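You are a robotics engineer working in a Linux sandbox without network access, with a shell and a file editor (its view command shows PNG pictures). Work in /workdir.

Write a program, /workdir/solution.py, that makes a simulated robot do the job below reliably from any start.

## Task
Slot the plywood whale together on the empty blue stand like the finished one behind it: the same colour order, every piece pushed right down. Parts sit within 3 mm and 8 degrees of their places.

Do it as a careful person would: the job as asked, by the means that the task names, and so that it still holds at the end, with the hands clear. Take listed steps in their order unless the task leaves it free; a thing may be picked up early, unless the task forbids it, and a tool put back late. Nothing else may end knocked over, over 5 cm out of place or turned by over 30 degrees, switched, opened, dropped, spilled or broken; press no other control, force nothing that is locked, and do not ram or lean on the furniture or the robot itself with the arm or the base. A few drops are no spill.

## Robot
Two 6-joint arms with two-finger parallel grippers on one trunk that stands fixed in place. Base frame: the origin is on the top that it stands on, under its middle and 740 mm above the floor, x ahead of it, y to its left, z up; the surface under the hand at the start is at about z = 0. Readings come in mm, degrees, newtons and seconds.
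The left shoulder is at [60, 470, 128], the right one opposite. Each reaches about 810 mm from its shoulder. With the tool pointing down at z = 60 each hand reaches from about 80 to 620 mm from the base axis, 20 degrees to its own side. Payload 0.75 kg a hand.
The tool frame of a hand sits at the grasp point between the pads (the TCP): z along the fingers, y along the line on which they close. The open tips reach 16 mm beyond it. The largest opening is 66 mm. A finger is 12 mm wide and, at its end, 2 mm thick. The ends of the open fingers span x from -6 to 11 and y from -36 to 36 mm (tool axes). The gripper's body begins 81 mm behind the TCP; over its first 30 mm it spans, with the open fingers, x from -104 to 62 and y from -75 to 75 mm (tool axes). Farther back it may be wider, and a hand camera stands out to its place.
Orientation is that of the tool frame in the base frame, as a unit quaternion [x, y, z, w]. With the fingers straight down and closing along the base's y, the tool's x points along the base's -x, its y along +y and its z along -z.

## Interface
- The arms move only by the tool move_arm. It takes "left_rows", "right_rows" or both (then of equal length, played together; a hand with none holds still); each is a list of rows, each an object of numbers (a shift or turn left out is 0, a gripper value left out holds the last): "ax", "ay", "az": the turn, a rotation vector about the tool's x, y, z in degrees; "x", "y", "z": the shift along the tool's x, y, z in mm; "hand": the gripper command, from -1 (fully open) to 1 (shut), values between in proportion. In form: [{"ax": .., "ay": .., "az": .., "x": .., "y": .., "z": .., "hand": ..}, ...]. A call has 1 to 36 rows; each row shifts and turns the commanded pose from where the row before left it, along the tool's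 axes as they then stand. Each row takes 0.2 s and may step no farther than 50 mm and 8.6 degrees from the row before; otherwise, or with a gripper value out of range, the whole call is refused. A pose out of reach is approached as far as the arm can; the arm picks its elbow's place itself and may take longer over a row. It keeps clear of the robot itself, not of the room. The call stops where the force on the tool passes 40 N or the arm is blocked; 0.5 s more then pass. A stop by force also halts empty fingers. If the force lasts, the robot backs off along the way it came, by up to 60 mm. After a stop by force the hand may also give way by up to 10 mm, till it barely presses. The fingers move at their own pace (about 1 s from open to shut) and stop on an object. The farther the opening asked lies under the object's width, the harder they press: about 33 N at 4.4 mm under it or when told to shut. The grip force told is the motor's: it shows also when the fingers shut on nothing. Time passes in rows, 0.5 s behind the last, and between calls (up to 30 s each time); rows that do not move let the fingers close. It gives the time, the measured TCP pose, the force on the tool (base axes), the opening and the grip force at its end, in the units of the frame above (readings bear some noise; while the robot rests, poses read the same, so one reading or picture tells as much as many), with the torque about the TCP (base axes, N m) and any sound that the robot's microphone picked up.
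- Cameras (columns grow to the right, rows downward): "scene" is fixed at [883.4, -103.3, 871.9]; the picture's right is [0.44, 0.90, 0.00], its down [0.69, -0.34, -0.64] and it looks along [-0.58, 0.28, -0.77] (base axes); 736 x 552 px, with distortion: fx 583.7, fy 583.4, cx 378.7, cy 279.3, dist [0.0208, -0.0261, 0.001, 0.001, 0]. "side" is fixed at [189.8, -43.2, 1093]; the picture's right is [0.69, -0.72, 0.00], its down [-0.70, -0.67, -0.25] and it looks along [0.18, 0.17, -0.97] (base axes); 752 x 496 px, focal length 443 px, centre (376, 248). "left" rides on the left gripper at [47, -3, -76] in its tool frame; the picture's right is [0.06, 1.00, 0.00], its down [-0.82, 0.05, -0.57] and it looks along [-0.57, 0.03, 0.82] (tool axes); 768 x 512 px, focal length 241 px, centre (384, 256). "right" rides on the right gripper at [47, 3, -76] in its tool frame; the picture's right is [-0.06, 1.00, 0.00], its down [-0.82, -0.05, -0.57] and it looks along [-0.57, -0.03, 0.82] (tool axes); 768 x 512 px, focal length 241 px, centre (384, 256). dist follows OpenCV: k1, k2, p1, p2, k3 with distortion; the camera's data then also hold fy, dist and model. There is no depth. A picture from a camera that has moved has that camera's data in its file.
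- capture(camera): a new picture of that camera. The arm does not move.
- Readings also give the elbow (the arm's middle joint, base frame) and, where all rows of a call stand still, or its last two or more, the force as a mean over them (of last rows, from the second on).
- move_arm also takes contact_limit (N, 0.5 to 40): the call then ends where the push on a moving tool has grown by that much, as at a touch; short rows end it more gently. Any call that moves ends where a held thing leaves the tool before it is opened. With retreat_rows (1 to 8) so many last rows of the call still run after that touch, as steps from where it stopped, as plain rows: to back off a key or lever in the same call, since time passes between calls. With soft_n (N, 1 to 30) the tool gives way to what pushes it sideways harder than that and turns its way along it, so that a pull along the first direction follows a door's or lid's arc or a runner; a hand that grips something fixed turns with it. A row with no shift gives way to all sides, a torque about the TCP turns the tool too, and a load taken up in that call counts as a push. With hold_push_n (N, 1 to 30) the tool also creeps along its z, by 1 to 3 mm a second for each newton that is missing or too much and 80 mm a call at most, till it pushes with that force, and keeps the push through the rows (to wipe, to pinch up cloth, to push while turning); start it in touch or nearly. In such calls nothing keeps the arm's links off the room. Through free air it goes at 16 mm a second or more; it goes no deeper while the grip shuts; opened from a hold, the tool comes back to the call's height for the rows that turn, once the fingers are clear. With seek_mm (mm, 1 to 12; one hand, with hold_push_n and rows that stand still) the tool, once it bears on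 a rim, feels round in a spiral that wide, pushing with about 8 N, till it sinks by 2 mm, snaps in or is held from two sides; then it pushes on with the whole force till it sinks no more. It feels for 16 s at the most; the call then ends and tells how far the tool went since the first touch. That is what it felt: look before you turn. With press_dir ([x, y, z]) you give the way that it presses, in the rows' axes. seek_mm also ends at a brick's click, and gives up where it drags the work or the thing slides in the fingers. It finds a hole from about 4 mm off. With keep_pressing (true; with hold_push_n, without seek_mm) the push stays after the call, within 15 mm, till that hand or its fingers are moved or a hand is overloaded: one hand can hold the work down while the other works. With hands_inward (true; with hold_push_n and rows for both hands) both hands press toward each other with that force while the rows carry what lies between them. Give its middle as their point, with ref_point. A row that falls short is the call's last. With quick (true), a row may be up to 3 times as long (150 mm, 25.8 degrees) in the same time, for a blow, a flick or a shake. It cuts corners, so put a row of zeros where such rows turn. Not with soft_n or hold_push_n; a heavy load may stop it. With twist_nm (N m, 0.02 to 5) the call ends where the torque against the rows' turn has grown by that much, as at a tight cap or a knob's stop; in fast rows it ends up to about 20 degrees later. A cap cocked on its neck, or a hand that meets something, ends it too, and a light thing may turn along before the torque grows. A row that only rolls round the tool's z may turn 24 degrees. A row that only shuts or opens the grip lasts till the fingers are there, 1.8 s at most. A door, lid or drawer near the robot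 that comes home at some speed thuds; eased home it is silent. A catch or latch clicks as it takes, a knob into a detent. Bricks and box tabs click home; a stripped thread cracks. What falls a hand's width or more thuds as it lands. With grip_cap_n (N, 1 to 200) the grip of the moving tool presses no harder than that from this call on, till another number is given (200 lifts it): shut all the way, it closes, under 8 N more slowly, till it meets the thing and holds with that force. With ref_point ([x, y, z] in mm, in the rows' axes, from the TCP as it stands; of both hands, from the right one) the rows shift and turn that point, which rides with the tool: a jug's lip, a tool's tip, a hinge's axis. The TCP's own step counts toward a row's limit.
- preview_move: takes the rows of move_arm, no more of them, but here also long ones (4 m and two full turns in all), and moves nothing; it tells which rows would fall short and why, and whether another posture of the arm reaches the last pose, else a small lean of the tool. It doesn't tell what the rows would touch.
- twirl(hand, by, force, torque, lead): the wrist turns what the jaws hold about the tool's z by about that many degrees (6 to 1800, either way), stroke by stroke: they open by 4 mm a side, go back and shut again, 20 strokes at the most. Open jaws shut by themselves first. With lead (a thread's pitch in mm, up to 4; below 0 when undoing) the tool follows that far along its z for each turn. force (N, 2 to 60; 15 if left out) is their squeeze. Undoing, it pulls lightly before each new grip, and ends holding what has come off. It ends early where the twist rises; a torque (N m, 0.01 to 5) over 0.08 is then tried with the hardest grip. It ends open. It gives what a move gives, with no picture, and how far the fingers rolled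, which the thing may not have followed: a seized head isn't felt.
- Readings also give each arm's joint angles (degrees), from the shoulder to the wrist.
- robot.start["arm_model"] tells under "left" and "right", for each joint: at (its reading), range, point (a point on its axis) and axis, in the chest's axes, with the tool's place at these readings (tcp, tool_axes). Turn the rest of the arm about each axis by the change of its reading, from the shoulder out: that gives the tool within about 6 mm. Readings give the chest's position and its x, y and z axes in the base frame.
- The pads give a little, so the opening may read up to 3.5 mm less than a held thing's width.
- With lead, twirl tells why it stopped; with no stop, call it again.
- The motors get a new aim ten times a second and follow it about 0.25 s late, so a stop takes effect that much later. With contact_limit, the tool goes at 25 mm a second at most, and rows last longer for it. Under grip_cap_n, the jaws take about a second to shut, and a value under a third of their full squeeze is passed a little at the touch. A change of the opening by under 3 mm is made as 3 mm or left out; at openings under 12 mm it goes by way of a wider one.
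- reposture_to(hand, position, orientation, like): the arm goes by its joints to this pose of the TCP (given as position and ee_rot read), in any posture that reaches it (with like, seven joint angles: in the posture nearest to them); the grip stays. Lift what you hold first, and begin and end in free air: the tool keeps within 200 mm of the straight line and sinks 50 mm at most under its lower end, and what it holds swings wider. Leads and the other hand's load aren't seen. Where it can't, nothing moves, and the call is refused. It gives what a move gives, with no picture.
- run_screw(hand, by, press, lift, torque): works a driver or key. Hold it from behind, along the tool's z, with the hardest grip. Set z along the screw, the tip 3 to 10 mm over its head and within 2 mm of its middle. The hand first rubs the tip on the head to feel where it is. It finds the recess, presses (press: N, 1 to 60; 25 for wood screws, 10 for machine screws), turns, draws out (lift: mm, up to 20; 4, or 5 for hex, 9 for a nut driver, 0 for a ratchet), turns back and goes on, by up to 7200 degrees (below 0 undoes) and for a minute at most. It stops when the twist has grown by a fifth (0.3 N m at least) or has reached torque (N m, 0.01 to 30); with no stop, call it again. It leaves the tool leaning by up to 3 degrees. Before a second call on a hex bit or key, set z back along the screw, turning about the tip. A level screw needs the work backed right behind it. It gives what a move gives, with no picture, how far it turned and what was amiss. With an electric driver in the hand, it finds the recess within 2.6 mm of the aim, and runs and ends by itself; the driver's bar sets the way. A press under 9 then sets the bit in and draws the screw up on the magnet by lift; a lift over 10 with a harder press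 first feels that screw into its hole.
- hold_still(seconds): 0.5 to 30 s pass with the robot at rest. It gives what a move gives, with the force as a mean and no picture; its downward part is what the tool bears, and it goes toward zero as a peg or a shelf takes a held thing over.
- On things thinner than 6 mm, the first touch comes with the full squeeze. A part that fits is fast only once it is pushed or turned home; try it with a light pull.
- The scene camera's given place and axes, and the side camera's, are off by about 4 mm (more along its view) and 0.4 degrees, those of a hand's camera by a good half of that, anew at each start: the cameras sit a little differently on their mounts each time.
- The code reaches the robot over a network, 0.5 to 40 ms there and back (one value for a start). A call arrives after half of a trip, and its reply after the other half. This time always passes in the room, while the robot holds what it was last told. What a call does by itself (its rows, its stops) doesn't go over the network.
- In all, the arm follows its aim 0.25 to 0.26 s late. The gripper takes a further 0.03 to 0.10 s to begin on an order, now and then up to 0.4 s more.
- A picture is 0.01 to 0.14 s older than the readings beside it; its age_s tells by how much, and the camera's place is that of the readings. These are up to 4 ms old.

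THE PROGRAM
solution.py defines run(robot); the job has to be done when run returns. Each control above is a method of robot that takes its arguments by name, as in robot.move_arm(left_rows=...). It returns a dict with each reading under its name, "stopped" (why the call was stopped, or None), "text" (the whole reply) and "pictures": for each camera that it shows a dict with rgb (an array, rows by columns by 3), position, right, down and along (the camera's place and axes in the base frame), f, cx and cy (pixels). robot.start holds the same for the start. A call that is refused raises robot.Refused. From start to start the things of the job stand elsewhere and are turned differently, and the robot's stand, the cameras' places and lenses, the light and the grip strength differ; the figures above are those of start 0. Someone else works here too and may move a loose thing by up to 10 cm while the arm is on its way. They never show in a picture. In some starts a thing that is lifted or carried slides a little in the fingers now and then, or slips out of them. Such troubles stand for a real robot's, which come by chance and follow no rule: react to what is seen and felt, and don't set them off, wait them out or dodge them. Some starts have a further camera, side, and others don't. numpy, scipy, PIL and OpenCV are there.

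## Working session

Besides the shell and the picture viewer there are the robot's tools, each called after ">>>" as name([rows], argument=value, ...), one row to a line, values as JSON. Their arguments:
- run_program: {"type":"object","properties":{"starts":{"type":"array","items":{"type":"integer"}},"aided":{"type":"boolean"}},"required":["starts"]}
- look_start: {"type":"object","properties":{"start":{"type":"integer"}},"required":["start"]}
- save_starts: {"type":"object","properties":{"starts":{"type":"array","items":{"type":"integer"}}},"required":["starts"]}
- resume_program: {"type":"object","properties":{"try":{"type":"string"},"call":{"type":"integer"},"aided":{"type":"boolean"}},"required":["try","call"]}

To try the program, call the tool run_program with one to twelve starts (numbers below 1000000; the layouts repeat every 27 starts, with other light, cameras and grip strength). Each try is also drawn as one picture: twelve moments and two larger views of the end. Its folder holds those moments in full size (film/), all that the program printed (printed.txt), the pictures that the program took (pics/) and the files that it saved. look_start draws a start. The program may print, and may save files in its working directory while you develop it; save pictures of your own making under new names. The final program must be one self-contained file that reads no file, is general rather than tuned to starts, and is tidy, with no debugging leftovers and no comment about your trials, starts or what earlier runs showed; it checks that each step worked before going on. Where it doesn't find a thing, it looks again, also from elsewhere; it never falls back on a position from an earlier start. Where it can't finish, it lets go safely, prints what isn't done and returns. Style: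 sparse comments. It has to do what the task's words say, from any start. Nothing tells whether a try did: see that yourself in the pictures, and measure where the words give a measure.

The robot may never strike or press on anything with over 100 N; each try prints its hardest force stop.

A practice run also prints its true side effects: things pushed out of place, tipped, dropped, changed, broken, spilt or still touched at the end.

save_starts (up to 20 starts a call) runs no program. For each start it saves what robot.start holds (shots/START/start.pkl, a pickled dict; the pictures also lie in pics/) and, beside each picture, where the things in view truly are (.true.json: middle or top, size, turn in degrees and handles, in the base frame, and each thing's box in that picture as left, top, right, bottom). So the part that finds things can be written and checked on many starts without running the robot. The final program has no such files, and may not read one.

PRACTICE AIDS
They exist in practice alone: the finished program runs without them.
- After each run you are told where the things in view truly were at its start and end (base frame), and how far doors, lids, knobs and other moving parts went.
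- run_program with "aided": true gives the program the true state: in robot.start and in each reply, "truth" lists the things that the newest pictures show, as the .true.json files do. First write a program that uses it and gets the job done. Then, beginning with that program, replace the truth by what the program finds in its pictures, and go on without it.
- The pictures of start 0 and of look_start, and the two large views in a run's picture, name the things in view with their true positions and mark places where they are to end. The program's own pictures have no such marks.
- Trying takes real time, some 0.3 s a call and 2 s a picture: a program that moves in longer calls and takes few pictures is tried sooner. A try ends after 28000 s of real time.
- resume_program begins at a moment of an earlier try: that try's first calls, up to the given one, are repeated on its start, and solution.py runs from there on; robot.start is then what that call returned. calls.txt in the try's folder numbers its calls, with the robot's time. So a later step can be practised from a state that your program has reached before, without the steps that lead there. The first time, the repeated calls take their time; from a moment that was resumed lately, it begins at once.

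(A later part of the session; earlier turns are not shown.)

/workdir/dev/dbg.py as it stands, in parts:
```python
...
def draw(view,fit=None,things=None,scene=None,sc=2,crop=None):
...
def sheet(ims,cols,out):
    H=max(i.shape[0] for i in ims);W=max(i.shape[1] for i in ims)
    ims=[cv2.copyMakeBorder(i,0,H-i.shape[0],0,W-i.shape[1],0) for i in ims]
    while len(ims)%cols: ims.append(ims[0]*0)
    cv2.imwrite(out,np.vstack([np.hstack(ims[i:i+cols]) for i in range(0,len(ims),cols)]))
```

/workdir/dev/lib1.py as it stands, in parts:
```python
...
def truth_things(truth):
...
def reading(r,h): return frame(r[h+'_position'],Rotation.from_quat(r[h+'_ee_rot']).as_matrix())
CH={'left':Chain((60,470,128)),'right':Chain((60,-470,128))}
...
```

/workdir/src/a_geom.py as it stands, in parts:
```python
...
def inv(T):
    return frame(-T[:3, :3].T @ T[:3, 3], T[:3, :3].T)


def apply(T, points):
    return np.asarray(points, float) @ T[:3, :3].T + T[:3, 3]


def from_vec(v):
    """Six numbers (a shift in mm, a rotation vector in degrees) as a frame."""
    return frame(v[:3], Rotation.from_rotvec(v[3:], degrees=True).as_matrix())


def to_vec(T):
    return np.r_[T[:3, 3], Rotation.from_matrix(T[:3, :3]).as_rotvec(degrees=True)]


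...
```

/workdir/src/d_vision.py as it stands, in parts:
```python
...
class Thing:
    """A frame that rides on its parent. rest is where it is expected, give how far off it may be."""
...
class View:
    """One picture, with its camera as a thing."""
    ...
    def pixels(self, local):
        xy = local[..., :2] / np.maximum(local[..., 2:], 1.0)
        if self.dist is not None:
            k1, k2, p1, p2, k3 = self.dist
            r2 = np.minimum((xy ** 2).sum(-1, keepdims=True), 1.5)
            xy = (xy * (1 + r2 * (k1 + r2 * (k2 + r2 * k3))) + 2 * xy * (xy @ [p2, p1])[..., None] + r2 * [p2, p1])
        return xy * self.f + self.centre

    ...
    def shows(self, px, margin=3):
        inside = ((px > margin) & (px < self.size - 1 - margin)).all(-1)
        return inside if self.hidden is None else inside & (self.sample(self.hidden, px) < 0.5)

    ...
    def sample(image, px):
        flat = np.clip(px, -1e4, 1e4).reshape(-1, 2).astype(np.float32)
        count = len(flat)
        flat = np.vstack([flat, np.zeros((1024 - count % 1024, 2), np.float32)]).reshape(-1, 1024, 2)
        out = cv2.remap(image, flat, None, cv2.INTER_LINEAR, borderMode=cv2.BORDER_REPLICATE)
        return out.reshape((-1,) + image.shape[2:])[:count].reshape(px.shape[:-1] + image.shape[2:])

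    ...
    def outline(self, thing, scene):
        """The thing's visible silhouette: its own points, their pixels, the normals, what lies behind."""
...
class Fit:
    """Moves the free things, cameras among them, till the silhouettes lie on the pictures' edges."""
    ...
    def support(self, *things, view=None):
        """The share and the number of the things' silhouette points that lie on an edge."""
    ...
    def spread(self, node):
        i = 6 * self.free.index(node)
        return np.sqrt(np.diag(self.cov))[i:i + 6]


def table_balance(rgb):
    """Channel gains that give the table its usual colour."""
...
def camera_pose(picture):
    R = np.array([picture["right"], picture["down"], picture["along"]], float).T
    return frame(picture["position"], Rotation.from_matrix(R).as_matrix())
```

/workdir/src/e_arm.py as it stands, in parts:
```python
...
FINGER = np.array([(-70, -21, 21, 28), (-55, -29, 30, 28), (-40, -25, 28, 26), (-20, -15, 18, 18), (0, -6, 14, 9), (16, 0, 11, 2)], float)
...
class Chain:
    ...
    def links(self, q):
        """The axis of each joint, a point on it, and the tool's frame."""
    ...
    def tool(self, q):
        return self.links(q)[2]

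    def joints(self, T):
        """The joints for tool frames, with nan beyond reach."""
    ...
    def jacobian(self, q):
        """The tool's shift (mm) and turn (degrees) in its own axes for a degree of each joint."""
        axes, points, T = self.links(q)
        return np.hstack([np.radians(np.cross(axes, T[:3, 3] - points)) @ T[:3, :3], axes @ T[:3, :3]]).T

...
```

>>> run_program(starts=[3,17,22], aided=true)

```text
start 3: the program ran to its end; ended at 194 s after 151 calls; force stops 0; side effects: none; picture: runs/008_start3/film.png
truly, at the start (base frame, mm): blue whale stand middle [297.0, -10.0, 12.0], turned 74.0 degrees; whale body middle [137.0, 20.0, 78.0], turned 106.0 degrees; red whale rib middle [131.0, -244.0, 61.0], turned 115.0 degrees; orange whale rib middle [379.0, 226.0, 60.0], turned 90.0 degrees; yellow whale rib middle [379.0, 310.0, 58.0], turned 90.0 degrees; green whale rib middle [167.0, -320.0, 54.0], turned 115.0 degrees; blue whale rib middle [379.0, 184.0, 48.0], turned 90.0 degrees; purple whale rib middle [113.0, -206.0, 43.0], turned 115.0 degrees; whale tail middle [149.0, -282.0, 43.0], turned 115.0 degrees; whale spout middle [379.0, 268.0, 43.0], turned 90.0 degrees; grooved block middle [379.0, 247.0, 11.0], turned 90.0 degrees; grooved rail middle [141.0, 5.0, 11.0], turned 106.0 degrees; grooved block middle [140.0, -263.0, 11.0], turned 115.0 degrees; finished whale model middle [-89.0, -228.0, 92.0], turned 121.0 degrees
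truly, at the end (base frame, mm): blue whale stand middle [297.0, -10.0, 12.0], turned 74.0 degrees; whale body middle [137.0, 20.0, 78.0], turned 106.0 degrees; red whale rib middle [131.0, -244.0, 61.0], turned 115.0 degrees; orange whale rib middle [379.0, 226.0, 60.0], turned 90.0 degrees; yellow whale rib middle [379.0, 310.0, 58.0], turned 90.0 degrees; green whale rib middle [167.0, -320.0, 54.0], turned 115.0 degrees; blue whale rib middle [379.0, 184.0, 48.0], turned 90.0 degrees; purple whale rib middle [113.0, -206.0, 43.0], turned 115.0 degrees; whale tail middle [149.0, -282.0, 43.0], turned 115.0 degrees; whale spout middle [379.0, 268.0, 43.0], turned 90.0 degrees; grooved block middle [379.0, 247.0, 11.0], turned 90.0 degrees; grooved block middle [140.0, -263.0, 11.0], turned 115.0 degrees
  59.  -32.  126.    5.   92. -138.] [ 0.31 -0.34 -0.09 -0.15 -0.41  0.61]
right 2 0.01 [  75.  -35.  131.   -0.   84. -125.] [-0.42 -0.34 -0.28 -0.13  0.07 -0.3 ]
right 2 0.01 [ 60. -32. 111.  13.  90. -48.] [ 0.04 -0.71  0.75 -0.25 -0.22 -0.44]
right 2 0.01 [ 76. -10. 110.  -1.  87. -28.] [ 0.04 -0.66  0.85 -0.32  0.01  0.28]
right 2 0.01 [64.  1. 95. -2. 53.  5.] [ 0.19 -0.47  0.81 -0.35  0.43  0.09]
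right 2 0.01 [79.  8. 78. -3. 80. 12.] [-0.2  -0.18 -0.01 -0.32  0.43 -0.43]
right 2 0.01 [71. 14. 66.  3. 93. 68.] [ 0.2  -0.37  0.52 -0.42 -0.08 -0.3 ]
right 2 0.01 [ 80.  24.  63.  -2.  95. 152.] [-0.11 -0.52  0.44 -0.26  0.12 -0.29]
right 2 0.01 [ 61.  21.  58.  -0. 102. 164.] [ 0.11  0.01  2.22 -0.26 -0.97  0.14]
right 2 0.02 [81. 29. 45. -1. 98.  5.] [-0.04  0.15 -0.3  -0.47  0.45  0.09]
right 2 0.01 [ 55.  14.  82.  17.  71. -54.] [ 0.1   0.93 -0.48 -0.57  0.27  0.38]
right 2 0.01 [ 45.   1. 107.  10.  93.  36.] [ 0.14  0.84 -0.7   0.25 -0.23 -0.22]
right 2 0.01 [ 44. -19. 121.  10.  83.  61.] [ 0.15  0.11 -0.23  0.28  0.08 -0.37]
right 2 0.01 [ 59. -26. 104.  -1. 102.  97.] [-0.49 -0.38  0.82 -0.13 -0.27 -0.59]
right 2 0.01 [ 63. -30. 115.  -7. 101. 126.] [-0.39 -0.08 -0.5   0.06  0.07 -0.44]
right 2 0.01 [ 60. -29. 103.  -2. 112. 163.] [ 0.34 -0.61  0.87 -0.19 -0.52  0.18]
right 2 0.01 [ 86. -11. 118. -21. 101. 144.] [ 0.16 -0.42 -0.12 -0.1   0.03  0.67]
right 2 0.01 [ 67. -23. 123.  16.  53. 149.] [-0.03  0.07 -0.24 -0.5   0.14 -0.23]
right 2 0.01 [ 71. -25. 124. -19.  37.  26.] [-0.03  0.22 -0.1  -0.    0.16  0.04]
right 2 0.01 [ 96. -11.  98. -22.  69.  44.] [ 0.54 -0.31  0.33 -0.8   0.45  0.44]
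right 2 0.01 [115. -30. 109. -27. 103.  92.] [ 0.94  0.02  0.42 -0.69 -0.18  0.83]
right 2 0.01 [106. -41. 140. -47.  45.  63.] [ 0.85  0.12 -0.29 -0.63  1.01  0.75]
right 3 0.06 [  89.   18.   73.  -28.   92. -114.] [ 0.04 -0.5   0.51 -0.39  0.04  0.26]
right 3 0.02 [  54.   37.   57.   43.  112. -116.] [-0.13  0.31 -1.31 -0.45  0.39  0.03]
right 2 0.01 [  53.   39.   51.   46.  112. -111.] [ 0.14  0.09 -0.27 -0.5   0.04 -0.17]
right 2 0.01 [  46.   38.   38.   30.  113. -103.] [ 0.06  1.16  0.    0.05 -0.09 -0.01]
right 2 0.01 [  46.   36.   32.   26.  114. -156.] [-0.01  2.3  -2.39  0.15  1.18  0.62]
right 2 0.01 [  17.   29.   70.   51.  110. -151.] [-0.43  1.3  -0.51  0.02  0.51 -0.34]
right 2 0.01 [  2. -66. 142.  41.  94. -74.] [ 0.92  0.19 -0.3   0.35 -0.74  0.02]
right 2 0.01 [  5. -35. 115.   0.  80.   0.] [-0.64 -0.5   0.97  0.97 -0.21 -0.65]

start 17: the program ran to its end; ended at 191 s after 151 calls; force stops 0; side effects: none; picture: runs/008_start17/film.png
truly, at the start (base frame, mm): blue whale stand middle [227.0, -23.0, 12.0], turned 107.0 degrees; whale body middle [97.0, 71.0, 78.0], turned 89.0 degrees; red whale rib middle [289.0, -296.0, 61.0], turned 109.0 degrees; orange whale rib middle [221.0, 254.0, 60.0], turned 96.0 degrees; yellow whale rib middle [212.0, 338.0, 58.0], turned 96.0 degrees; green whale rib middle [316.0, -375.0, 54.0], turned 109.0 degrees; blue whale rib middle [225.0, 212.0, 48.0], turned 96.0 degrees; purple whale rib middle [275.0, -256.0, 43.0], turned 109.0 degrees; whale tail middle [303.0, -336.0, 43.0], turned 109.0 degrees; whale spout middle [216.0, 296.0, 43.0], turned 96.0 degrees; grooved block middle [296.0, -316.0, 11.0], turned 109.0 degrees; grooved block middle [218.0, 275.0,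 11.0], turned 96.0 degrees; grooved rail middle [97.0, 56.0, 11.0], turned 89.0 degrees; finished whale model middle [-77.0, -219.0, 92.0], turned 118.0 degrees
truly, at the end (base frame, mm): blue whale stand middle [227.0, -23.0, 12.0], turned 107.0 degrees; whale body middle [97.0, 71.0, 78.0], turned 89.0 degrees; red whale rib middle [289.0, -296.0, 61.0], turned 109.0 degrees; orange whale rib middle [221.0, 254.0, 60.0], turned 96.0 degrees; yellow whale rib middle [212.0, 338.0, 58.0], turned 96.0 degrees; green whale rib middle [316.0, -375.0, 54.0], turned 109.0 degrees; blue whale rib middle [225.0, 212.0, 48.0], turned 96.0 degrees; purple whale rib middle [275.0, -256.0, 43.0], turned 109.0 degrees; whale tail middle [303.0, -336.0, 43.0], turned 109.0 degrees; whale spout middle [216.0, 296.0, 43.0], turned 96.0 degrees; grooved block middle [296.0, -316.0, 11.0], turned 109.0 degrees; grooved block middle [218.0, 275.0, 11.0], turned 96.0 degrees
9 -0.76  0.14  0.49]
right 2 0.01 [ 72.  -0.  99.  32.  50. -51.] [ 0.39 -0.43  0.21 -1.14  0.23  0.89]
right 2 0.01 [ 60.   7.  92.  16.  67. -50.] [ 0.47 -0.67  0.16 -0.34  0.48  0.53]
right 2 0.01 [ 47.  -4. 104.  -4.  86. -57.] [-0.41  0.22 -0.    0.15 -0.3  -0.37]
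right 2 0.01 [ 23. -16.  98.  17.  96. -84.] [-0.03  0.27  0.66  0.01 -0.13  0.07]
right 2 0.01 [  27.  -11.  107.   10.   92. -128.] [-0.47 -0.35 -0.47  0.56  0.25 -0.09]
right 2 0.01 [  24.  -14.  108.   13.   92. -133.] [-0.32  0.44  0.02  0.25 -0.08 -0.29]
right 2 0.01 [  30.   -8.   90.    6.  108. -148.] [-0.52 -0.75  0.81  0.43 -0.31  0.06]
right 2 0.01 [  17.   20.   84.   50.  107. -156.] [-0.1  -0.72  0.86  0.07  0.03 -0.09]
right 2 0.01 [  -4.    9.   92.   37.  112. -129.] [-0.32  0.91  0.08  0.3   0.07 -0.93]
right 2 0.01 [  -6.    6.   89.   30.  113. -129.] [-0.44  0.89  1.06  0.7  -0.   -0.55]
right 2 0.01 [ -3.  -7. 111.  32.  90. -86.] [-0.38  0.62 -0.2   0.37  0.25 -0.29]
right 2 0.01 [  -4.  -18.  126.   39.   81. -109.] [ 0.02  0.64 -0.25  0.29  0.02  0.05]
right 2 0.01 [ -14.  -28.  127.   41.   88. -100.] [-0.5   0.19  0.29  0.64  0.12 -0.82]
right 2 0.02 [-24. -14. 120.  30.  91.  59.] [-0.37 -0.06  0.87  0.66  0.04 -1.07]
right 2 0.01 [-44.  -9. 146.  46.  82.  36.] [ 0.02 -0.4   0.06  0.28  0.74 -0.31]
right 3 0.02 [ 27.  22.  97.  48.  93. 139.] [-0.09 -0.46  0.19 -0.24  0.55 -0.63]
right 3 0.02 [ 26.  19.  83.   3. 101.  18.] [-0.2  -0.42  0.7   0.45 -0.11  0.09]
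right 2 0.01 [ 56.  18.  63.  26.  90. -69.] [ 0.09  0.81  1.2  -0.77 -0.06  0.18]
right 2 0.01 [  49.   25.   61.   29.  103. -105.] [-0.05 -0.47  0.45 -0.39  0.01  0.43]
right 2 0.01 [  53.   16.   64.   24.  100. -156.] [-0.09  1.09 -0.45 -0.07  0.2   0.24]
right 2 0.01 [  65.   36.   45.   12.  112. -137.] [ 0.18 -0.62  0.82 -0.33 -0.35 -0.26]
right 2 0.01 [  62.   40.   52.   46.  108. -108.] [ 0.15 -0.35 -0.53 -0.48  0.21 -0.15]
right 2 0.01 [  60.   44.   43.   48.  109. -103.] [ 0.15 -0.16  0.3  -0.52  0.02 -0.05]
right 2 0.01 [88. 17. 65. -5. 85. 20.] [ 0.13  1.4  -0.5  -0.39  0.25 -0.1 ]
right 2 0.01 [ 77.  26.  51. -13.  96.  61.] [ 0.4  -0.26  0.34 -0.32  0.13 -0.05]
right 2 0.01 [79. 22. 54.  2. 97. 76.] [ 0.48  1.38 -0.71 -0.88  0.18  0.45]
right 2 0.01 [ 93.  -0. 100. -38.  61.  70.] [-0.04  0.87 -0.33 -0.13  0.33  0.13]
right 2 0.02 [  82.  -10.  113.   12.   47. -163.] [ 0.5   0.52 -0.2  -1.46  0.01  1.29]
right 2 0.02 [  5. -35. 115.   0.  80.   0.] [-1.1  -0.07  0.21  1.28  0.02 -1.34]

start 22: the program ran to its end; ended at 181 s after 153 calls; force stops 0; side effects: none; picture: runs/008_start22/film.png
truly, at the start (base frame, mm): blue whale stand middle [316.0, 47.0, 12.0], turned 80.0 degrees; whale body middle [149.0, 104.0, 78.0], turned 120.0 degrees; red whale rib middle [218.0, -259.0, 61.0], turned 93.0 degrees; orange whale rib middle [335.0, 254.0, 60.0], turned 82.0 degrees; yellow whale rib middle [347.0, 337.0, 58.0], turned 82.0 degrees; green whale rib middle [223.0, -343.0, 54.0], turned 93.0 degrees; blue whale rib middle [329.0, 212.0, 48.0], turned 82.0 degrees; purple whale rib middle [215.0, -217.0, 43.0], turned 93.0 degrees; whale tail middle [220.0, -301.0, 43.0], turned 93.0 degrees; whale spout middle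 [341.0, 295.0, 43.0], turned 82.0 degrees; grooved block middle [338.0, 275.0, 11.0], turned 82.0 degrees; grooved block middle [219.0, -280.0, 11.0], turned 93.0 degrees; grooved rail middle [157.0, 91.0, 11.0], turned 120.0 degrees; finished whale model middle [-79.0, -211.0, 92.0], turned 109.0 degrees
truly, at the end (base frame, mm): blue whale stand middle [316.0, 47.0, 12.0], turned 80.0 degrees; whale body middle [149.0, 104.0, 78.0], turned 120.0 degrees; red whale rib middle [218.0, -259.0, 61.0], turned 93.0 degrees; orange whale rib middle [335.0, 254.0, 60.0], turned 82.0 degrees; yellow whale rib middle [347.0, 337.0, 58.0], turned 82.0 degrees; green whale rib middle [223.0, -343.0, 54.0], turned 93.0 degrees; blue whale rib middle [329.0, 212.0, 48.0], turned 82.0 degrees; purple whale rib middle [215.0, -217.0, 43.0], turned 93.0 degrees; whale tail middle [220.0, -301.0, 43.0], turned 93.0 degrees; whale spout middle [341.0, 295.0, 43.0], turned 82.0 degrees; grooved block middle [219.0, -280.0, 11.0], turned 93.0 degrees; grooved block middle [338.0, 275.0, 11.0], turned 82.0 degrees
  45.  -15.   97.    8.  106. -133.] [-0.11  0.26 -0.19  0.03  0.06 -0.3 ]
right 2 0.01 [  42.  -19.  114.   12.   90. -113.] [-0.03  0.13 -0.11 -0.22 -0.09 -0.1 ]
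right 2 0.01 [  40.  -23.  115.   14.   90. -118.] [-0.05 -0.02  0.15 -0.17 -0.17 -0.12]
right 2 0.01 [  42.  -28.  122.    3.   92. -156.] [-0.23 -0.13 -0.04  0.33 -0.42 -0.08]
right 2 0.01 [  52.  -32.  129.   -0.   83. -148.] [ 0.27 -0.14 -0.2   0.31  0.19  0.23]
right 2 0.01 [  45.  -40.  113.    5.   98. -164.] [ 0.13 -0.15  0.78 -0.07 -0.3   0.25]
right 2 0.01 [ 43. -25. 123.   2.  75. -18.] [-0.02 -0.59 -0.15  0.31  0.16 -0.33]
right 2 0.01 [ 61.  -7. 107.  -2.  86. -42.] [ 0.32 -0.6   0.53 -0.05 -0.2   0.53]
right 2 0.01 [ 67.   8.  88.  33.  54. -54.] [-0.04 -0.35  0.47 -0.33  0.08  0.02]
right 2 0.01 [65. 13. 80. -3. 57.  6.] [ 0.33 -0.09 -0.04 -0.28  0.25  0.23]
right 2 0.01 [ 59.  23.  63.   9.  76. -28.] [ 0.33 -0.15 -0.06 -0.46  0.25  0.32]
right 2 0.01 [ 57.  27.  62.  16.  77. -51.] [ 0.16  0.   -0.28 -0.36  0.2   0.35]
right 2 0.01 [79. 30. 44. -3. 92. 10.] [ 0.16  0.13 -0.36 -0.15  0.26 -0.19]
right 2 0.01 [ 78.  15.  81. -32.  57.  53.] [ 0.38  1.47 -0.43 -0.44  0.57  0.5 ]
right 2 0.01 [ 92.   5.  79. -20.  69.  39.] [ 0.98  0.91  0.75 -1.33  0.03  1.08]
right 2 0.01 [ 71. -13. 114. -19.  36.  26.] [ 0.35  0.75 -0.7  -0.33  0.66  0.18]
right 2 0.01 [ 94. -23. 128. -46.  32.  58.] [ 0.05  0.69 -0.71  0.16  0.76 -0.39]
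right 2 0.01 [ 92. -43. 123. -29.  90.  69.] [ 1.61 -0.36  1.19 -0.96 -0.    1.48]
right 2 0.01 [ 89. -37. 113. -25.  94.  67.] [ 1.53 -0.45  0.77 -0.66  0.23  1.24]
right 2 0.01 [ 73. -13. 120. -26.  96. 132.] [ 0.   -0.54 -0.05 -0.09 -0.4  -0.02]
right 2 0.01 [ 46. -26. 112.  -8.  97. 110.] [ 0.29 -0.05  0.65 -0.27 -0.27 -0.04]
right 2 0.01 [ 32. -26. 104.   5. 100. 106.] [-0.13 -0.3   0.66  0.16 -0.39 -0.04]
right 2 0.01 [ 41. -19.  99.  -1. 101.  79.] [-0.6  -0.36  0.35  0.56  0.02 -0.07]
right 2 0.01 [ 43. -24. 100.  -4. 110. 145.] [-0.24  0.02 -0.13  0.46 -0.37  0.05]
right 2 0.01 [ 70.  -7. 107.  14.  52. 152.] [ 0.08 -0.31 -0.37 -0.45  0.29  0.27]
right 2 0.01 [35. 10. 96.  7. 96. 27.] [ 0.02 -0.6   0.58  0.46 -0.14 -0.08]
right 2 0.01 [ 30.  39.  68.  51.  99. 151.] [ 0.22 -0.18  0.2  -0.08 -0.01 -0.29]
right 2 0.02 [  22.   39.   52.   55.  111. -142.] [ 0.16  0.4  -0.44  0.11 -0.04  0.25]
right 2 0.02 [-24. -32. 134.  30.  94.  61.] [-0.07  0.38  0.23  0.67  0.11 -0.73]
right 2 0.01 [  5. -35. 115.   0.  80.   0.] [-1.14  0.07  0.95  1.11  0.3  -0.79]
```

```bash
ls /workdir/runs
```

```text
002_start1
004_start0
005_start2
006_start0
007_start17
007_start3
008_start17
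008_start22
008_start3
```

```bash
cd /workdir; cat >> src/d_vision.py <<'E'


def finger_mask(view, mount, gap):
    """The pixels of a hand's camera that its own fingers hide."""
    mask = np.zeros(view.size[::-1], np.uint8)
    for s in (-1, 1):
        corners = np.array([[(x, s * (gap / 2 + y), z) for x in (back, front) for y in ((16 - z) * 0.1, out)]
                            for z, back, front, out in FINGER])
        px = view.pixels(apply(inv(mount), corners)).clip(-3000, 3000).astype(np.int32)
        for a, b in zip(px, px[1:]):
            cv2.fillConvexPoly(mask, cv2.convexHull(np.vstack([a, b])), 1)
    return cv2.dilate(mask, np.ones((7, 7), np.uint8)).astype(np.float32)


def swing(view, seen, scene, degrees):
    """The turn of a camera, up to so many degrees, that best lays the things on their colours."""
    marks = []
    for thing in seen:
        _, px, across, behind = view.outline(thing, scene)
        keep = np.flatnonzero(behind != thing.colour)[::2]
        if len(keep):
            marks.append((thing.colour, px[keep] - 2 * across[keep], px[keep] + 3 * across[keep]))
    best = np.zeros(3)
    for span, count, blur in ((degrees, (13, 13, 3), degrees * 0.4), (degrees / 4, (7, 7, 5), 1.0)):
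        axes = [np.linspace(-span, span, n) * k for n, k in zip(count, (1, 1, 0.5 if blur > 1 else 1.2))]
        turns = best + np.stack(np.meshgrid(*axes), -1).reshape(-1, 3)
        R = Rotation.from_rotvec(turns, degrees=True).as_matrix()
        score = -0.5 * ((turns / degrees) ** 2).sum(1)
        for colour, inside, outside in marks:
            like = cv2.GaussianBlur(view.like(colour), (0, 0), blur)
            rays = np.c_[(np.vstack([inside, outside]) - view.centre) / view.f, np.ones(2 * len(inside))] * 100
            px = view.pixels(rays @ R)
            value = view.sample(like, px).reshape(len(R), 2, -1)
            score += ((value[:, 0] - value[:, 1]) * view.shows(px, 0).reshape(len(R), 2, -1).all(1)).sum(1)
        best = turns[score.argmax()]
    return from_vec(np.r_[0, 0, 0, best])
E
cat > dev/base.py <<'E'
import sys,pickle,time,glob,os; sys.path.insert(0,'/workdir/dev'); from dbg import *; import tab
exec(''.join(open(f).read() for f in sorted(glob.glob('/workdir/src/[a-e]_*.py')))); exec(open('/workdir/dev/lib1.py').read())
np.set_printoptions(precision=2,suppress=True,linewidth=190)
E
cat > dev/k1.py <<'E'
exec(open('dev/base.py').read())
run=sys.argv[1]
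start,log=pickle.load(open(f'runs/{run}/log.pkl','rb')); W=truth_things(start['truth'])
scene=[t for k,t in W.items()]; seen=[t for k,t in W.items() if t.colour not in ('','wood')]
out=[]; ims=[]; last=None
for e in log:
    if e[0]=='move': last=e
    if e[0]!='shot' or e[1] not in CH: continue
    _,h,p,r,_=e; T=reading(r,h); mount=inv(T)@camera_pose(p)
    hand=Thing('hand',None,T,(8,8,8,4,4,4)); cam=Thing('cam',hand,mount)
    v=View(p,cam,table_balance(p['rgb'])); v.hidden=finger_mask(v,mount,r[h+'_finger_gap'])
    t=time.time()
    hand.pose=hand.pose@mount@swing(v,seen,scene,10)@inv(mount); t1=time.time()-t
    f=Fit([v],seen,[hand],scene,(10,7,5,3,2,2)); sup=f.support(*seen); q=CH[h].joints(T)
    d=to_vec(inv(T)@hand.pose)
    if '-v' in sys.argv: print(len(out),h,q.round(),d,'%.2f %d'%sup,f.spread(hand).max().round(2),'%.2f %.2f'%(t1,time.time()-t))
    out.append((h,q,d,sup,f.cov,last[2],mount)); ims.append(draw(v,f,sc=1))
pickle.dump(out,open(f'dev/k_{run}.pkl','wb')); sheet([i[:400] for i in ims[::8]],3,'dev/a.png')
E
timeout 500 python3 dev/k1.py 008_start3 -v | awk 'NR%2==0'
```

```text
1 left [ 64. -31. 131.  31.  43. -45.] [ 1.33 -0.42  9.65 -0.71  1.56  1.96] 0.87 488 0.55 0.09 0.26
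3 left [ 61.  -8.  97. -30.  87.  82.] [-4.9  -2.48 -0.73 -0.47 -2.25  1.2 ] 0.70 187 2.48 0.06 0.19
5 left [ 80.  -3. 108. -39.  44.  58.] [-1.16 -2.54  5.75 -1.13 -0.97  2.21] 0.67 428 0.26 0.09 0.28
7 left [60.  2. 90.  3. 60. -7.] [-1.38 -0.42  8.22 -1.72  0.78  1.61] 0.82 406 0.57 0.07 0.22
9 left [ 48.   4.  91.  45.  78. -84.] [ 2.32 -1.03 10.15  0.29  2.29  0.68] 0.83 559 0.4 0.10 0.26
11 left [  21.    9.   79.   16.  102. -122.] [-0.68 -0.75  4.65  1.35  1.47  0.13] 0.73 448 0.43 0.10 0.28
13 left [  -9.   26.   67.   46.  118. -117.] [-2.62 -2.99  5.32  0.8   1.31  0.01] 0.74 395 0.73 0.12 0.32
15 left [ 40.  28.  50.  -1. 108. -10.] [-3.64  0.64  4.05 -1.98  1.02  0.03] 0.75 288 0.69 0.08 0.23
17 left [ 55.  37.  36.   5. 103.  86.] [-2.52 -1.38  7.97 -0.85 -2.19  0.12] 1.00 222 2.77 0.03 0.13
19 left [ 72.  35.  42.   3. 104.  94.] [-2.26 -3.11  8.68 -1.   -2.51  0.19] 0.81 584 0.3 0.07 0.24
21 left [82. 31. 46. -9. 97. 46.] [-3.12 -1.75  8.76 -2.31 -1.05  0.54] 0.69 502 0.22 0.11 0.30
23 left [ 73.  27.  48.   3. 106.  39.] [-4.27 -1.99  7.98 -2.66 -0.68  0.07] 0.75 485 0.4 0.11 0.29
25 left [ 84.  33.  42. -35. 104.  84.] [-1.03 -5.86  4.97 -1.3  -2.27  0.62] 0.73 285 1.91 0.07 0.21
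27 left [ 85.  37.  36. -34. 103.  77.] [ 2.9  -4.02  4.98 -1.25 -3.01  0.69] 0.72 297 1.51 0.07 0.21
29 left [ 39.  11.  85.  -7.  86. 101.] [-4.35 -4.61  3.37 -1.14 -1.45  1.17] 0.55 175 1.09 0.06 0.20
31 left [ 31.  50.  37.  44. 108.  76.] [-4.69 -0.16  7.75 -0.95 -1.85 -0.34] 0.78 252 1.15 0.05 0.16
33 left [ 53.   9.  88. -13.  87. -75.] [-0.47  1.03  3.6  -0.24  2.33  0.64] 0.77 648 0.31 0.14 0.36
35 left [  77.   28.   58.    7.  113. -157.] [ 2.65 -0.55  7.86  2.72 -0.17 -0.52] 0.81 343 0.49 0.08 0.24
37 right [   5.  -22.  125.   41.  104. -123.] [-5.92 -5.85 -5.38  2.52 -1.32 -1.27] 0.37 228 0.96 0.11 0.29
39 right [  28.    1.  111.   25.  109. -148.] [-3.8  -4.51 -0.16  3.39 -0.57 -1.08] 0.66 379 0.26 0.08 0.24
41 right [ 60. -26. 120.  13.  87. -96.] [-7.72 -1.27 -1.73  0.93 -2.55  0.04] 0.53 232 0.51 0.08 0.22
43 right [  59.  -33.  125.    5.   92. -138.] [-1.67 -4.87 -0.38  3.1  -3.08  0.21] 0.63 223 1.09 0.06 0.19
45 right [ 60. -33. 112.  12.  90. -49.] [-5.05  2.7  -3.33 -1.57 -2.68  0.04] 0.57 225 0.89 0.07 0.21
47 right [64.  1. 96. -3. 54.  5.] [ 0.57  1.67 -0.62 -1.84 -0.67  1.64] 0.75 386 0.58 0.08 0.23
49 right [71. 13. 67.  3. 93. 68.] [ 3.55  0.67 -1.5  -1.86  2.64 -0.1 ] 0.67 585 0.55 0.08 0.26
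51 right [ 61.  21.  61.  -1. 101. 164.] [-1.18 -4.71  1.23  2.51  1.75 -0.47] 0.86 607 0.43 0.08 0.24
53 right [ 55.  15.  81.  16.  71. -54.] [-3.83  1.48 -1.65 -0.45 -2.44  0.78] 0.74 389 0.51 0.07 0.21
55 right [ 44. -19. 121.  10.  83.  61.] [ 4.79  1.53  0.03 -2.43  2.4   0.46] 0.62 322 0.28 0.07 0.22
57 right [ 62. -30. 114.  -7. 101. 126.] [ 5.64 -5.74 -2.34  1.39  2.54  0.38] 0.73 123 3.13 0.03 0.15
59 right [ 87. -12. 118. -21. 101. 145.] [ 2.81 -7.    0.79  3.28  2.4  -0.38] 0.52 159 0.53 0.05 0.17
61 right [ 71. -25. 124. -19.  37.  26.] [ 3.35 -9.27 -9.66 -3.02  0.15  3.37] 0.45 207 1.24 0.07 0.23
63 right [116. -30. 110. -28. 103.  92.] [ 5.18 -3.1  -0.4  -0.46  4.   -0.6 ] 0.68 317 1.39 0.08 0.22
65 right [  89.   18.   74.  -28.   92. -114.] [-7.6  -1.07  3.55  1.57 -2.14  0.04] 0.72 380 0.41 0.05 0.19
67 right [  53.   39.   51.   45.  112. -111.] [-6.53 -1.4  -2.19  2.37 -1.79 -1.31] 0.77 558 0.34 0.07 0.20
69 right [  46.   38.   29.   26.  115. -156.] [-2.45 -2.63 -1.96  3.    0.07 -1.26] 0.74 472 0.85 0.07 0.21
71 right [  3. -65. 142.  41.  93. -74.] [-8.97 -2.83 -8.86  0.08 -2.87 -0.63] 0.45 259 0.91 0.11 0.30
```

View /workdir/dev/a.png

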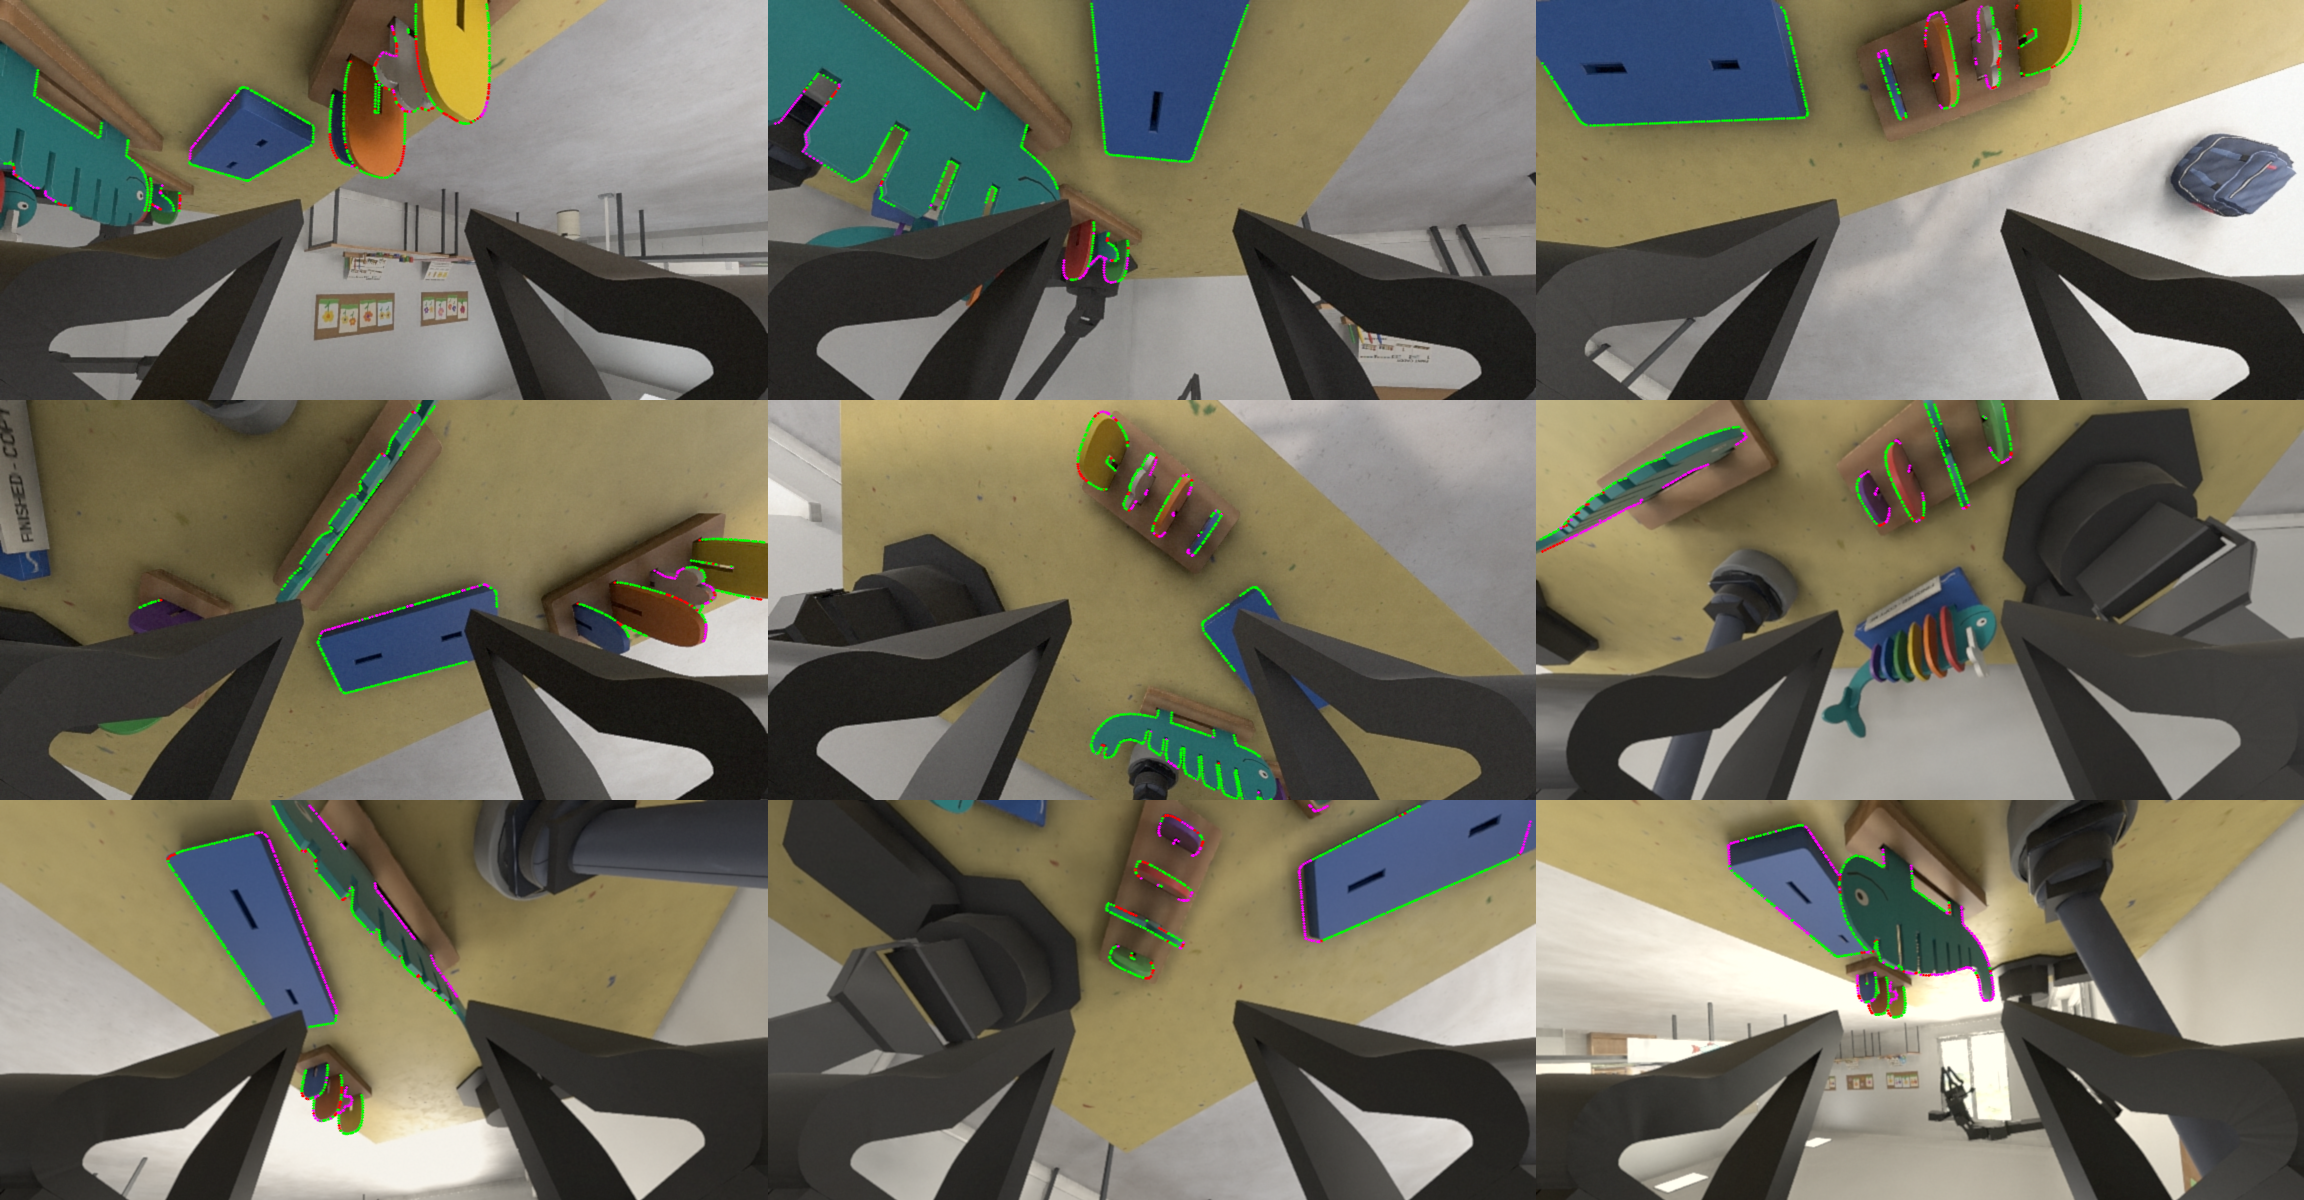

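```bash
cd /workdir; python3 - <<'E'
s=open('dev/k1.py').read()
s=s.replace("out=[]; ims=[]; last=None","out=[]; ims=[]; last=None; views=[]")
s=s.replace("ims.append(draw(v,f,sc=1))","v.maps={}; views.append(v)")
s=s[:s.index("pickle.dump(out")]+'''
for t in seen: t.give=np.array([.5,.5,.01,.7,.01,.4]) if t.name!='stand' else np.array([.3,.3,.01,.01,.01,.3])
f=Fit(views,seen,seen+[v.camera.parent for v in views],scene,(3,2,2))
for i,v in enumerate(views):
    H=v.camera.parent; g=Fit([v],seen,[H],scene,(2,)); o=list(out[i]); o[2]=to_vec(inv(H.rest)@H.pose); o[4]=g.cov; o[3]=g.support(*seen); out[i]=o
print([(t.name,to_vec(inv(t.rest)@t.pose)[[0,1,3,5]].round(1).tolist()) for t in seen])
pickle.dump(out,open(f'dev/k_{run}.pkl','wb'))
'''
open('dev/k1.py','w').write(s)
E
(timeout 500 python3 dev/k1.py 008_start3 & timeout 500 python3 dev/k1.py 008_start17; wait; timeout 300 python3 dev/k1.py 008_start22)
cat > dev/k2.py <<'E'
exec(open('dev/base.py').read())
def torques(c,q):
    ax,pt,T=c.links(q); sh,el,wr=pt[1],pt[2],pt[3]
    masses=[(0.79,sh+(el-sh)*0.7,1),(0.73,el+(wr-el)*0.55,3),(0.9,apply(T,[-15,0,-115]),5)]
    tau=np.zeros(6)
    for m,p,last in masses:
        for j in range(last+1): tau[j]+=np.cross((p-pt[j])/1000,[0,0,-9.81*m])@ax[j]
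    return tau
def design(h,q,way,mount,kind):
    c=CH[h]; J=c.jacobian(q); T=c.tool(q); tau=torques(c,q); cols={}
    cols['off']=J
    cols['grav']=(J*tau)[:,1:]
    d=np.sign(way[-1]-way[-4]) if len(way)>3 else np.sign(way[-1]-way[0]); cols['back']=J*d
    cols['sgn']=(J*np.tanh(tau/0.03))[:,1:]
    cols['gain']=J*q/90
    cols['sin']=np.hstack([J*np.sin(np.radians(q)),J*np.cos(np.radians(q))])
    cols['mount']=np.eye(6)
    R=T[:3,:3]; B=np.zeros((6,6)); B[:3,:3]=R.T; B[3:,3:]=R.T
    for k in range(3): B[:3,3+k]=R.T@np.radians(np.cross(np.eye(3)[k],T[:3,3]-c.shoulder))
    cols['base']=B
    return [cols[k] for k in kind]
SIG={'off':3,'grav':2,'back':1,'sgn':1,'gain':1,'mount':3,'base':2,'sin':1}
def solve(D,kind,verbose=False):
    A=[np.hstack(design(h,q,way,m,kind)) for h,q,d,sup,cov,way,m in D]; sig=np.concatenate([np.full(c.shape[1],SIG[k]) for k,c in zip(kind,design(*[D[0][i] for i in (0,1,5,6)],kind))])
    L=[np.linalg.cholesky(np.linalg.inv(o[4]+np.diag([.5,.5,.5,.15,.15,.15])**2)).T for o in D]; w=np.ones(len(D))
    for it in range(6):
        N=np.diag(1/sig**2.); b=0
        for a,l,o,ww in zip(A,L,D,w): N=N+ww*(l@a).T@(l@a); b=b+ww*(l@a).T@(l@o[2])
        x=np.linalg.solve(N,b); res=np.array([o[2]-a@x for a,o in zip(A,D)]); chi=np.array([np.linalg.norm(l@r) for l,r in zip(L,res)]); w=1/(1+(chi/4)**2)
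    good=np.array([np.sqrt(np.diag(o[4]))[:3].max()<.8 for o in D])
    print('  ',kind,'chi %.2f'%np.median(chi),'rms',1.48*np.median(abs(res[good]),0))
    if verbose:
        i=0; sd=np.sqrt(np.diag(np.linalg.inv(N)))
        for k,c in zip(kind,design(*[D[0][i] for i in (0,1,5,6)],kind)): print('       ',k,x[i:i+c.shape[1]],'+-',sd[i:i+c.shape[1]]); i+=c.shape[1]
    return x,res
if __name__=='__main__':
  for run in ('008_start3','008_start17','008_start22'):
    out=pickle.load(open(f'dev/k_{run}.pkl','rb'))
    for h in CH:
        D=[o for o in out if o[0]==h and o[3][0]>.5]; print(run,h,len(D))
        if run.endswith('t3'):
            for kind in (['off','mount'],['off','mount','grav','back'],['off','mount','grav','sgn'],['off','mount','grav','gain'],['off','mount','grav','base'],['off','mount','grav','sin']): solve(D,kind)
        solve(D,['off','mount','grav'],True)
E
timeout 200 python3 dev/k2.py
```

```text
[('stand', [-0.1, 0.4, -0.0, -0.2]), ('body', [0.8, -0.2, 0.0, 0.2]), ('red', [0.0, 0.3, -0.1, -0.2]), ('orange', [-0.0, 0.4, 0.2, 0.7]), ('yellow', [0.1, 0.0, 0.3, 0.5]), ('green', [0.1, -0.5, -0.3, -0.2]), ('blue', [0.2, 0.4, -0.2, 0.5]), ('purple', [0.4, -0.2, 0.1, -0.3]), ('teal', [-0.1, 0.1, -0.5, -0.2]), ('white', [0.7, -0.1, -0.1, -0.1])]
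[('stand', [-0.3, 0.1, 0.0, -0.2]), ('body', [0.3, -0.1, -0.0, 0.0]), ('red', [0.0, -0.0, -0.4, 0.4]), ('orange', [0.0, 0.3, 0.8, 0.8]), ('yellow', [0.3, 0.5, 0.6, 0.6]), ('green', [-0.0, 0.1, -0.1, 0.3]), ('blue', [-0.1, -0.1, 0.5, 0.6]), ('purple', [-0.2, 0.0, -0.3, 0.4]), ('teal', [0.5, 0.2, -0.2, 0.5]), ('white', [0.4, -0.3, 0.1, -0.1])]
[('stand', [0.3, 0.4, -0.0, -0.5]), ('body', [-0.1, -0.3, -0.1, 0.1]), ('red', [-0.1, 0.0, -0.7, 0.3]), ('orange', [0.1, -0.5, 0.3, 0.4]), ('yellow', [0.5, -0.3, 0.6, 0.6]), ('green', [-0.3, -0.1, -0.3, 0.2]), ('blue', [-0.1, 0.1, 0.3, 0.5]), ('purple', [0.4, 0.2, -0.4, 0.0]), ('teal', [0.4, 0.4, -0.4, 0.3]), ('white', [0.2, -0.0, -0.1, -0.1])]
008_start3 left 36
   ['off', 'mount'] chi 4.14 rms [1.33 0.52 1.77 0.33 0.29 0.1 ]
   ['off', 'mount', 'grav', 'back'] chi 3.76 rms [1.29 0.74 1.53 0.38 0.29 0.14]
   ['off', 'mount', 'grav', 'sgn'] chi 4.01 rms [0.96 0.73 2.   0.32 0.3  0.14]
   ['off', 'mount', 'grav', 'gain'] chi 3.95 rms [1.08 0.71 1.9  0.36 0.34 0.16]
   ['off', 'mount', 'grav', 'base'] chi 1.70 rms [0.35 0.49 0.55 0.16 0.06 0.06]
   ['off', 'mount', 'grav', 'sin'] chi 3.63 rms [1.16 0.61 1.68 0.36 0.33 0.17]
   ['off', 'mount', 'grav'] chi 3.99 rms [1.04 0.85 2.   0.35 0.3  0.15]
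        off [ 0.71  0.69 -2.73 -2.02  0.3  -0.04] +- [0.03 0.11 0.5  0.04 0.06 2.12]
        mount [-1.81 -0.9   2.43 -0.33 -0.03  0.04] +- [0.18 0.16 0.32 0.04 0.05 2.12]
        grav [ 0.03  0.59 -0.5  -0.61 -0.45] +- [0.01 0.13 0.12 0.22 1.71]
008_start3 right 30
   ['off', 'mount'] chi 3.99 rms [1.23 1.27 2.12 0.25 0.33 0.14]
   ['off', 'mount', 'grav', 'back'] chi 3.43 rms [0.95 1.04 1.05 0.39 0.29 0.18]
   ['off', 'mount', 'grav', 'sgn'] chi 3.42 rms [1.07 1.23 0.78 0.41 0.27 0.14]
   ['off', 'mount', 'grav', 'gain'] chi 3.06 rms [0.76 0.65 0.91 0.39 0.27 0.15]
   ['off', 'mount', 'grav', 'base'] chi 2.13 rms [0.74 0.66 0.77 0.12 0.2  0.1 ]
   ['off', 'mount', 'grav', 'sin'] chi 3.01 rms [0.77 0.74 0.91 0.37 0.28 0.13]
   ['off', 'mount', 'grav'] chi 3.43 rms [1.09 1.19 0.76 0.4  0.31 0.17]
        off [-0.7  -0.86  0.04  2.91 -0.65 -0.31] +- [0.03 0.08 0.37 0.04 0.07 2.12]
        mount [-0.53 -0.23  0.24  0.1   0.13 -0.31] +- [0.18 0.16 0.39 0.05 0.06 2.12]
        grav [ 0.06  0.13  0.32 -0.33  1.63] +- [0.01 0.09 0.15 0.18 1.55]
008_start17 left 34
   ['off', 'mount', 'grav'] chi 5.61 rms [1.03 1.7  1.48 0.52 0.16 0.18]
        off [ 0.28 -1.84  1.14  2.17 -2.75  0.1 ] +- [0.03 0.13 0.39 0.05 0.07 2.12]
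        mount [ 0.61  1.61  0.65 -0.22 -0.19 -0.1 ] +- [0.23 0.2  0.35 0.05 0.06 2.12]
        grav [ 0.11 -0.03  0.86 -0.03 -0.26] +- [0.02 0.11 0.17 0.2  1.87]
008_start17 right 33
   ['off', 'mount', 'grav'] chi 3.82 rms [2.03 0.86 1.56 0.18 0.48 0.29]
        off [ 0.3   0.88 -0.99 -1.87  1.68 -1.26] +- [0.03 0.1  0.32 0.04 0.08 2.12]
        mount [ 0.19 -2.91  1.55 -0.11  0.24 -1.26] +- [0.21 0.17 0.38 0.05 0.06 2.12]
        grav [-0.06 -0.02  0.09 -0.06 -0.98] +- [0.01 0.08 0.15 0.17 1.28]
008_start22 left 36
   ['off', 'mount', 'grav'] chi 3.61 rms [1.06 1.22 1.32 0.53 0.2  0.14]
        off [ 0.3   0.3   2.02  0.53 -0.69 -1.06] +- [0.02 0.1  0.53 0.03 0.06 2.12]
        mount [ 2.26 -1.07  0.64 -0.14 -0.07  1.06] +- [0.16 0.14 0.27 0.04 0.05 2.12]
        grav [ 0.   -0.51 -0.21  0.32  0.17] +- [0.01 0.13 0.11 0.21 1.48]
008_start22 right 29
   ['off', 'mount', 'grav'] chi 3.07 rms [1.52 1.4  0.66 0.39 0.16 0.14]
        off [-0.91  0.54 -1.94  1.94  1.57 -0.59] +- [0.03 0.08 0.37 0.04 0.07 2.12]
        mount [-1.57 -0.77 -4.08  0.01 -0.22 -0.59] +- [0.2  0.16 0.39 0.05 0.06 2.12]
        grav [-0.01  0.35 -0.36 -0.42 -0.5 ] +- [0.01 0.09 0.14 0.15 1.28]
```

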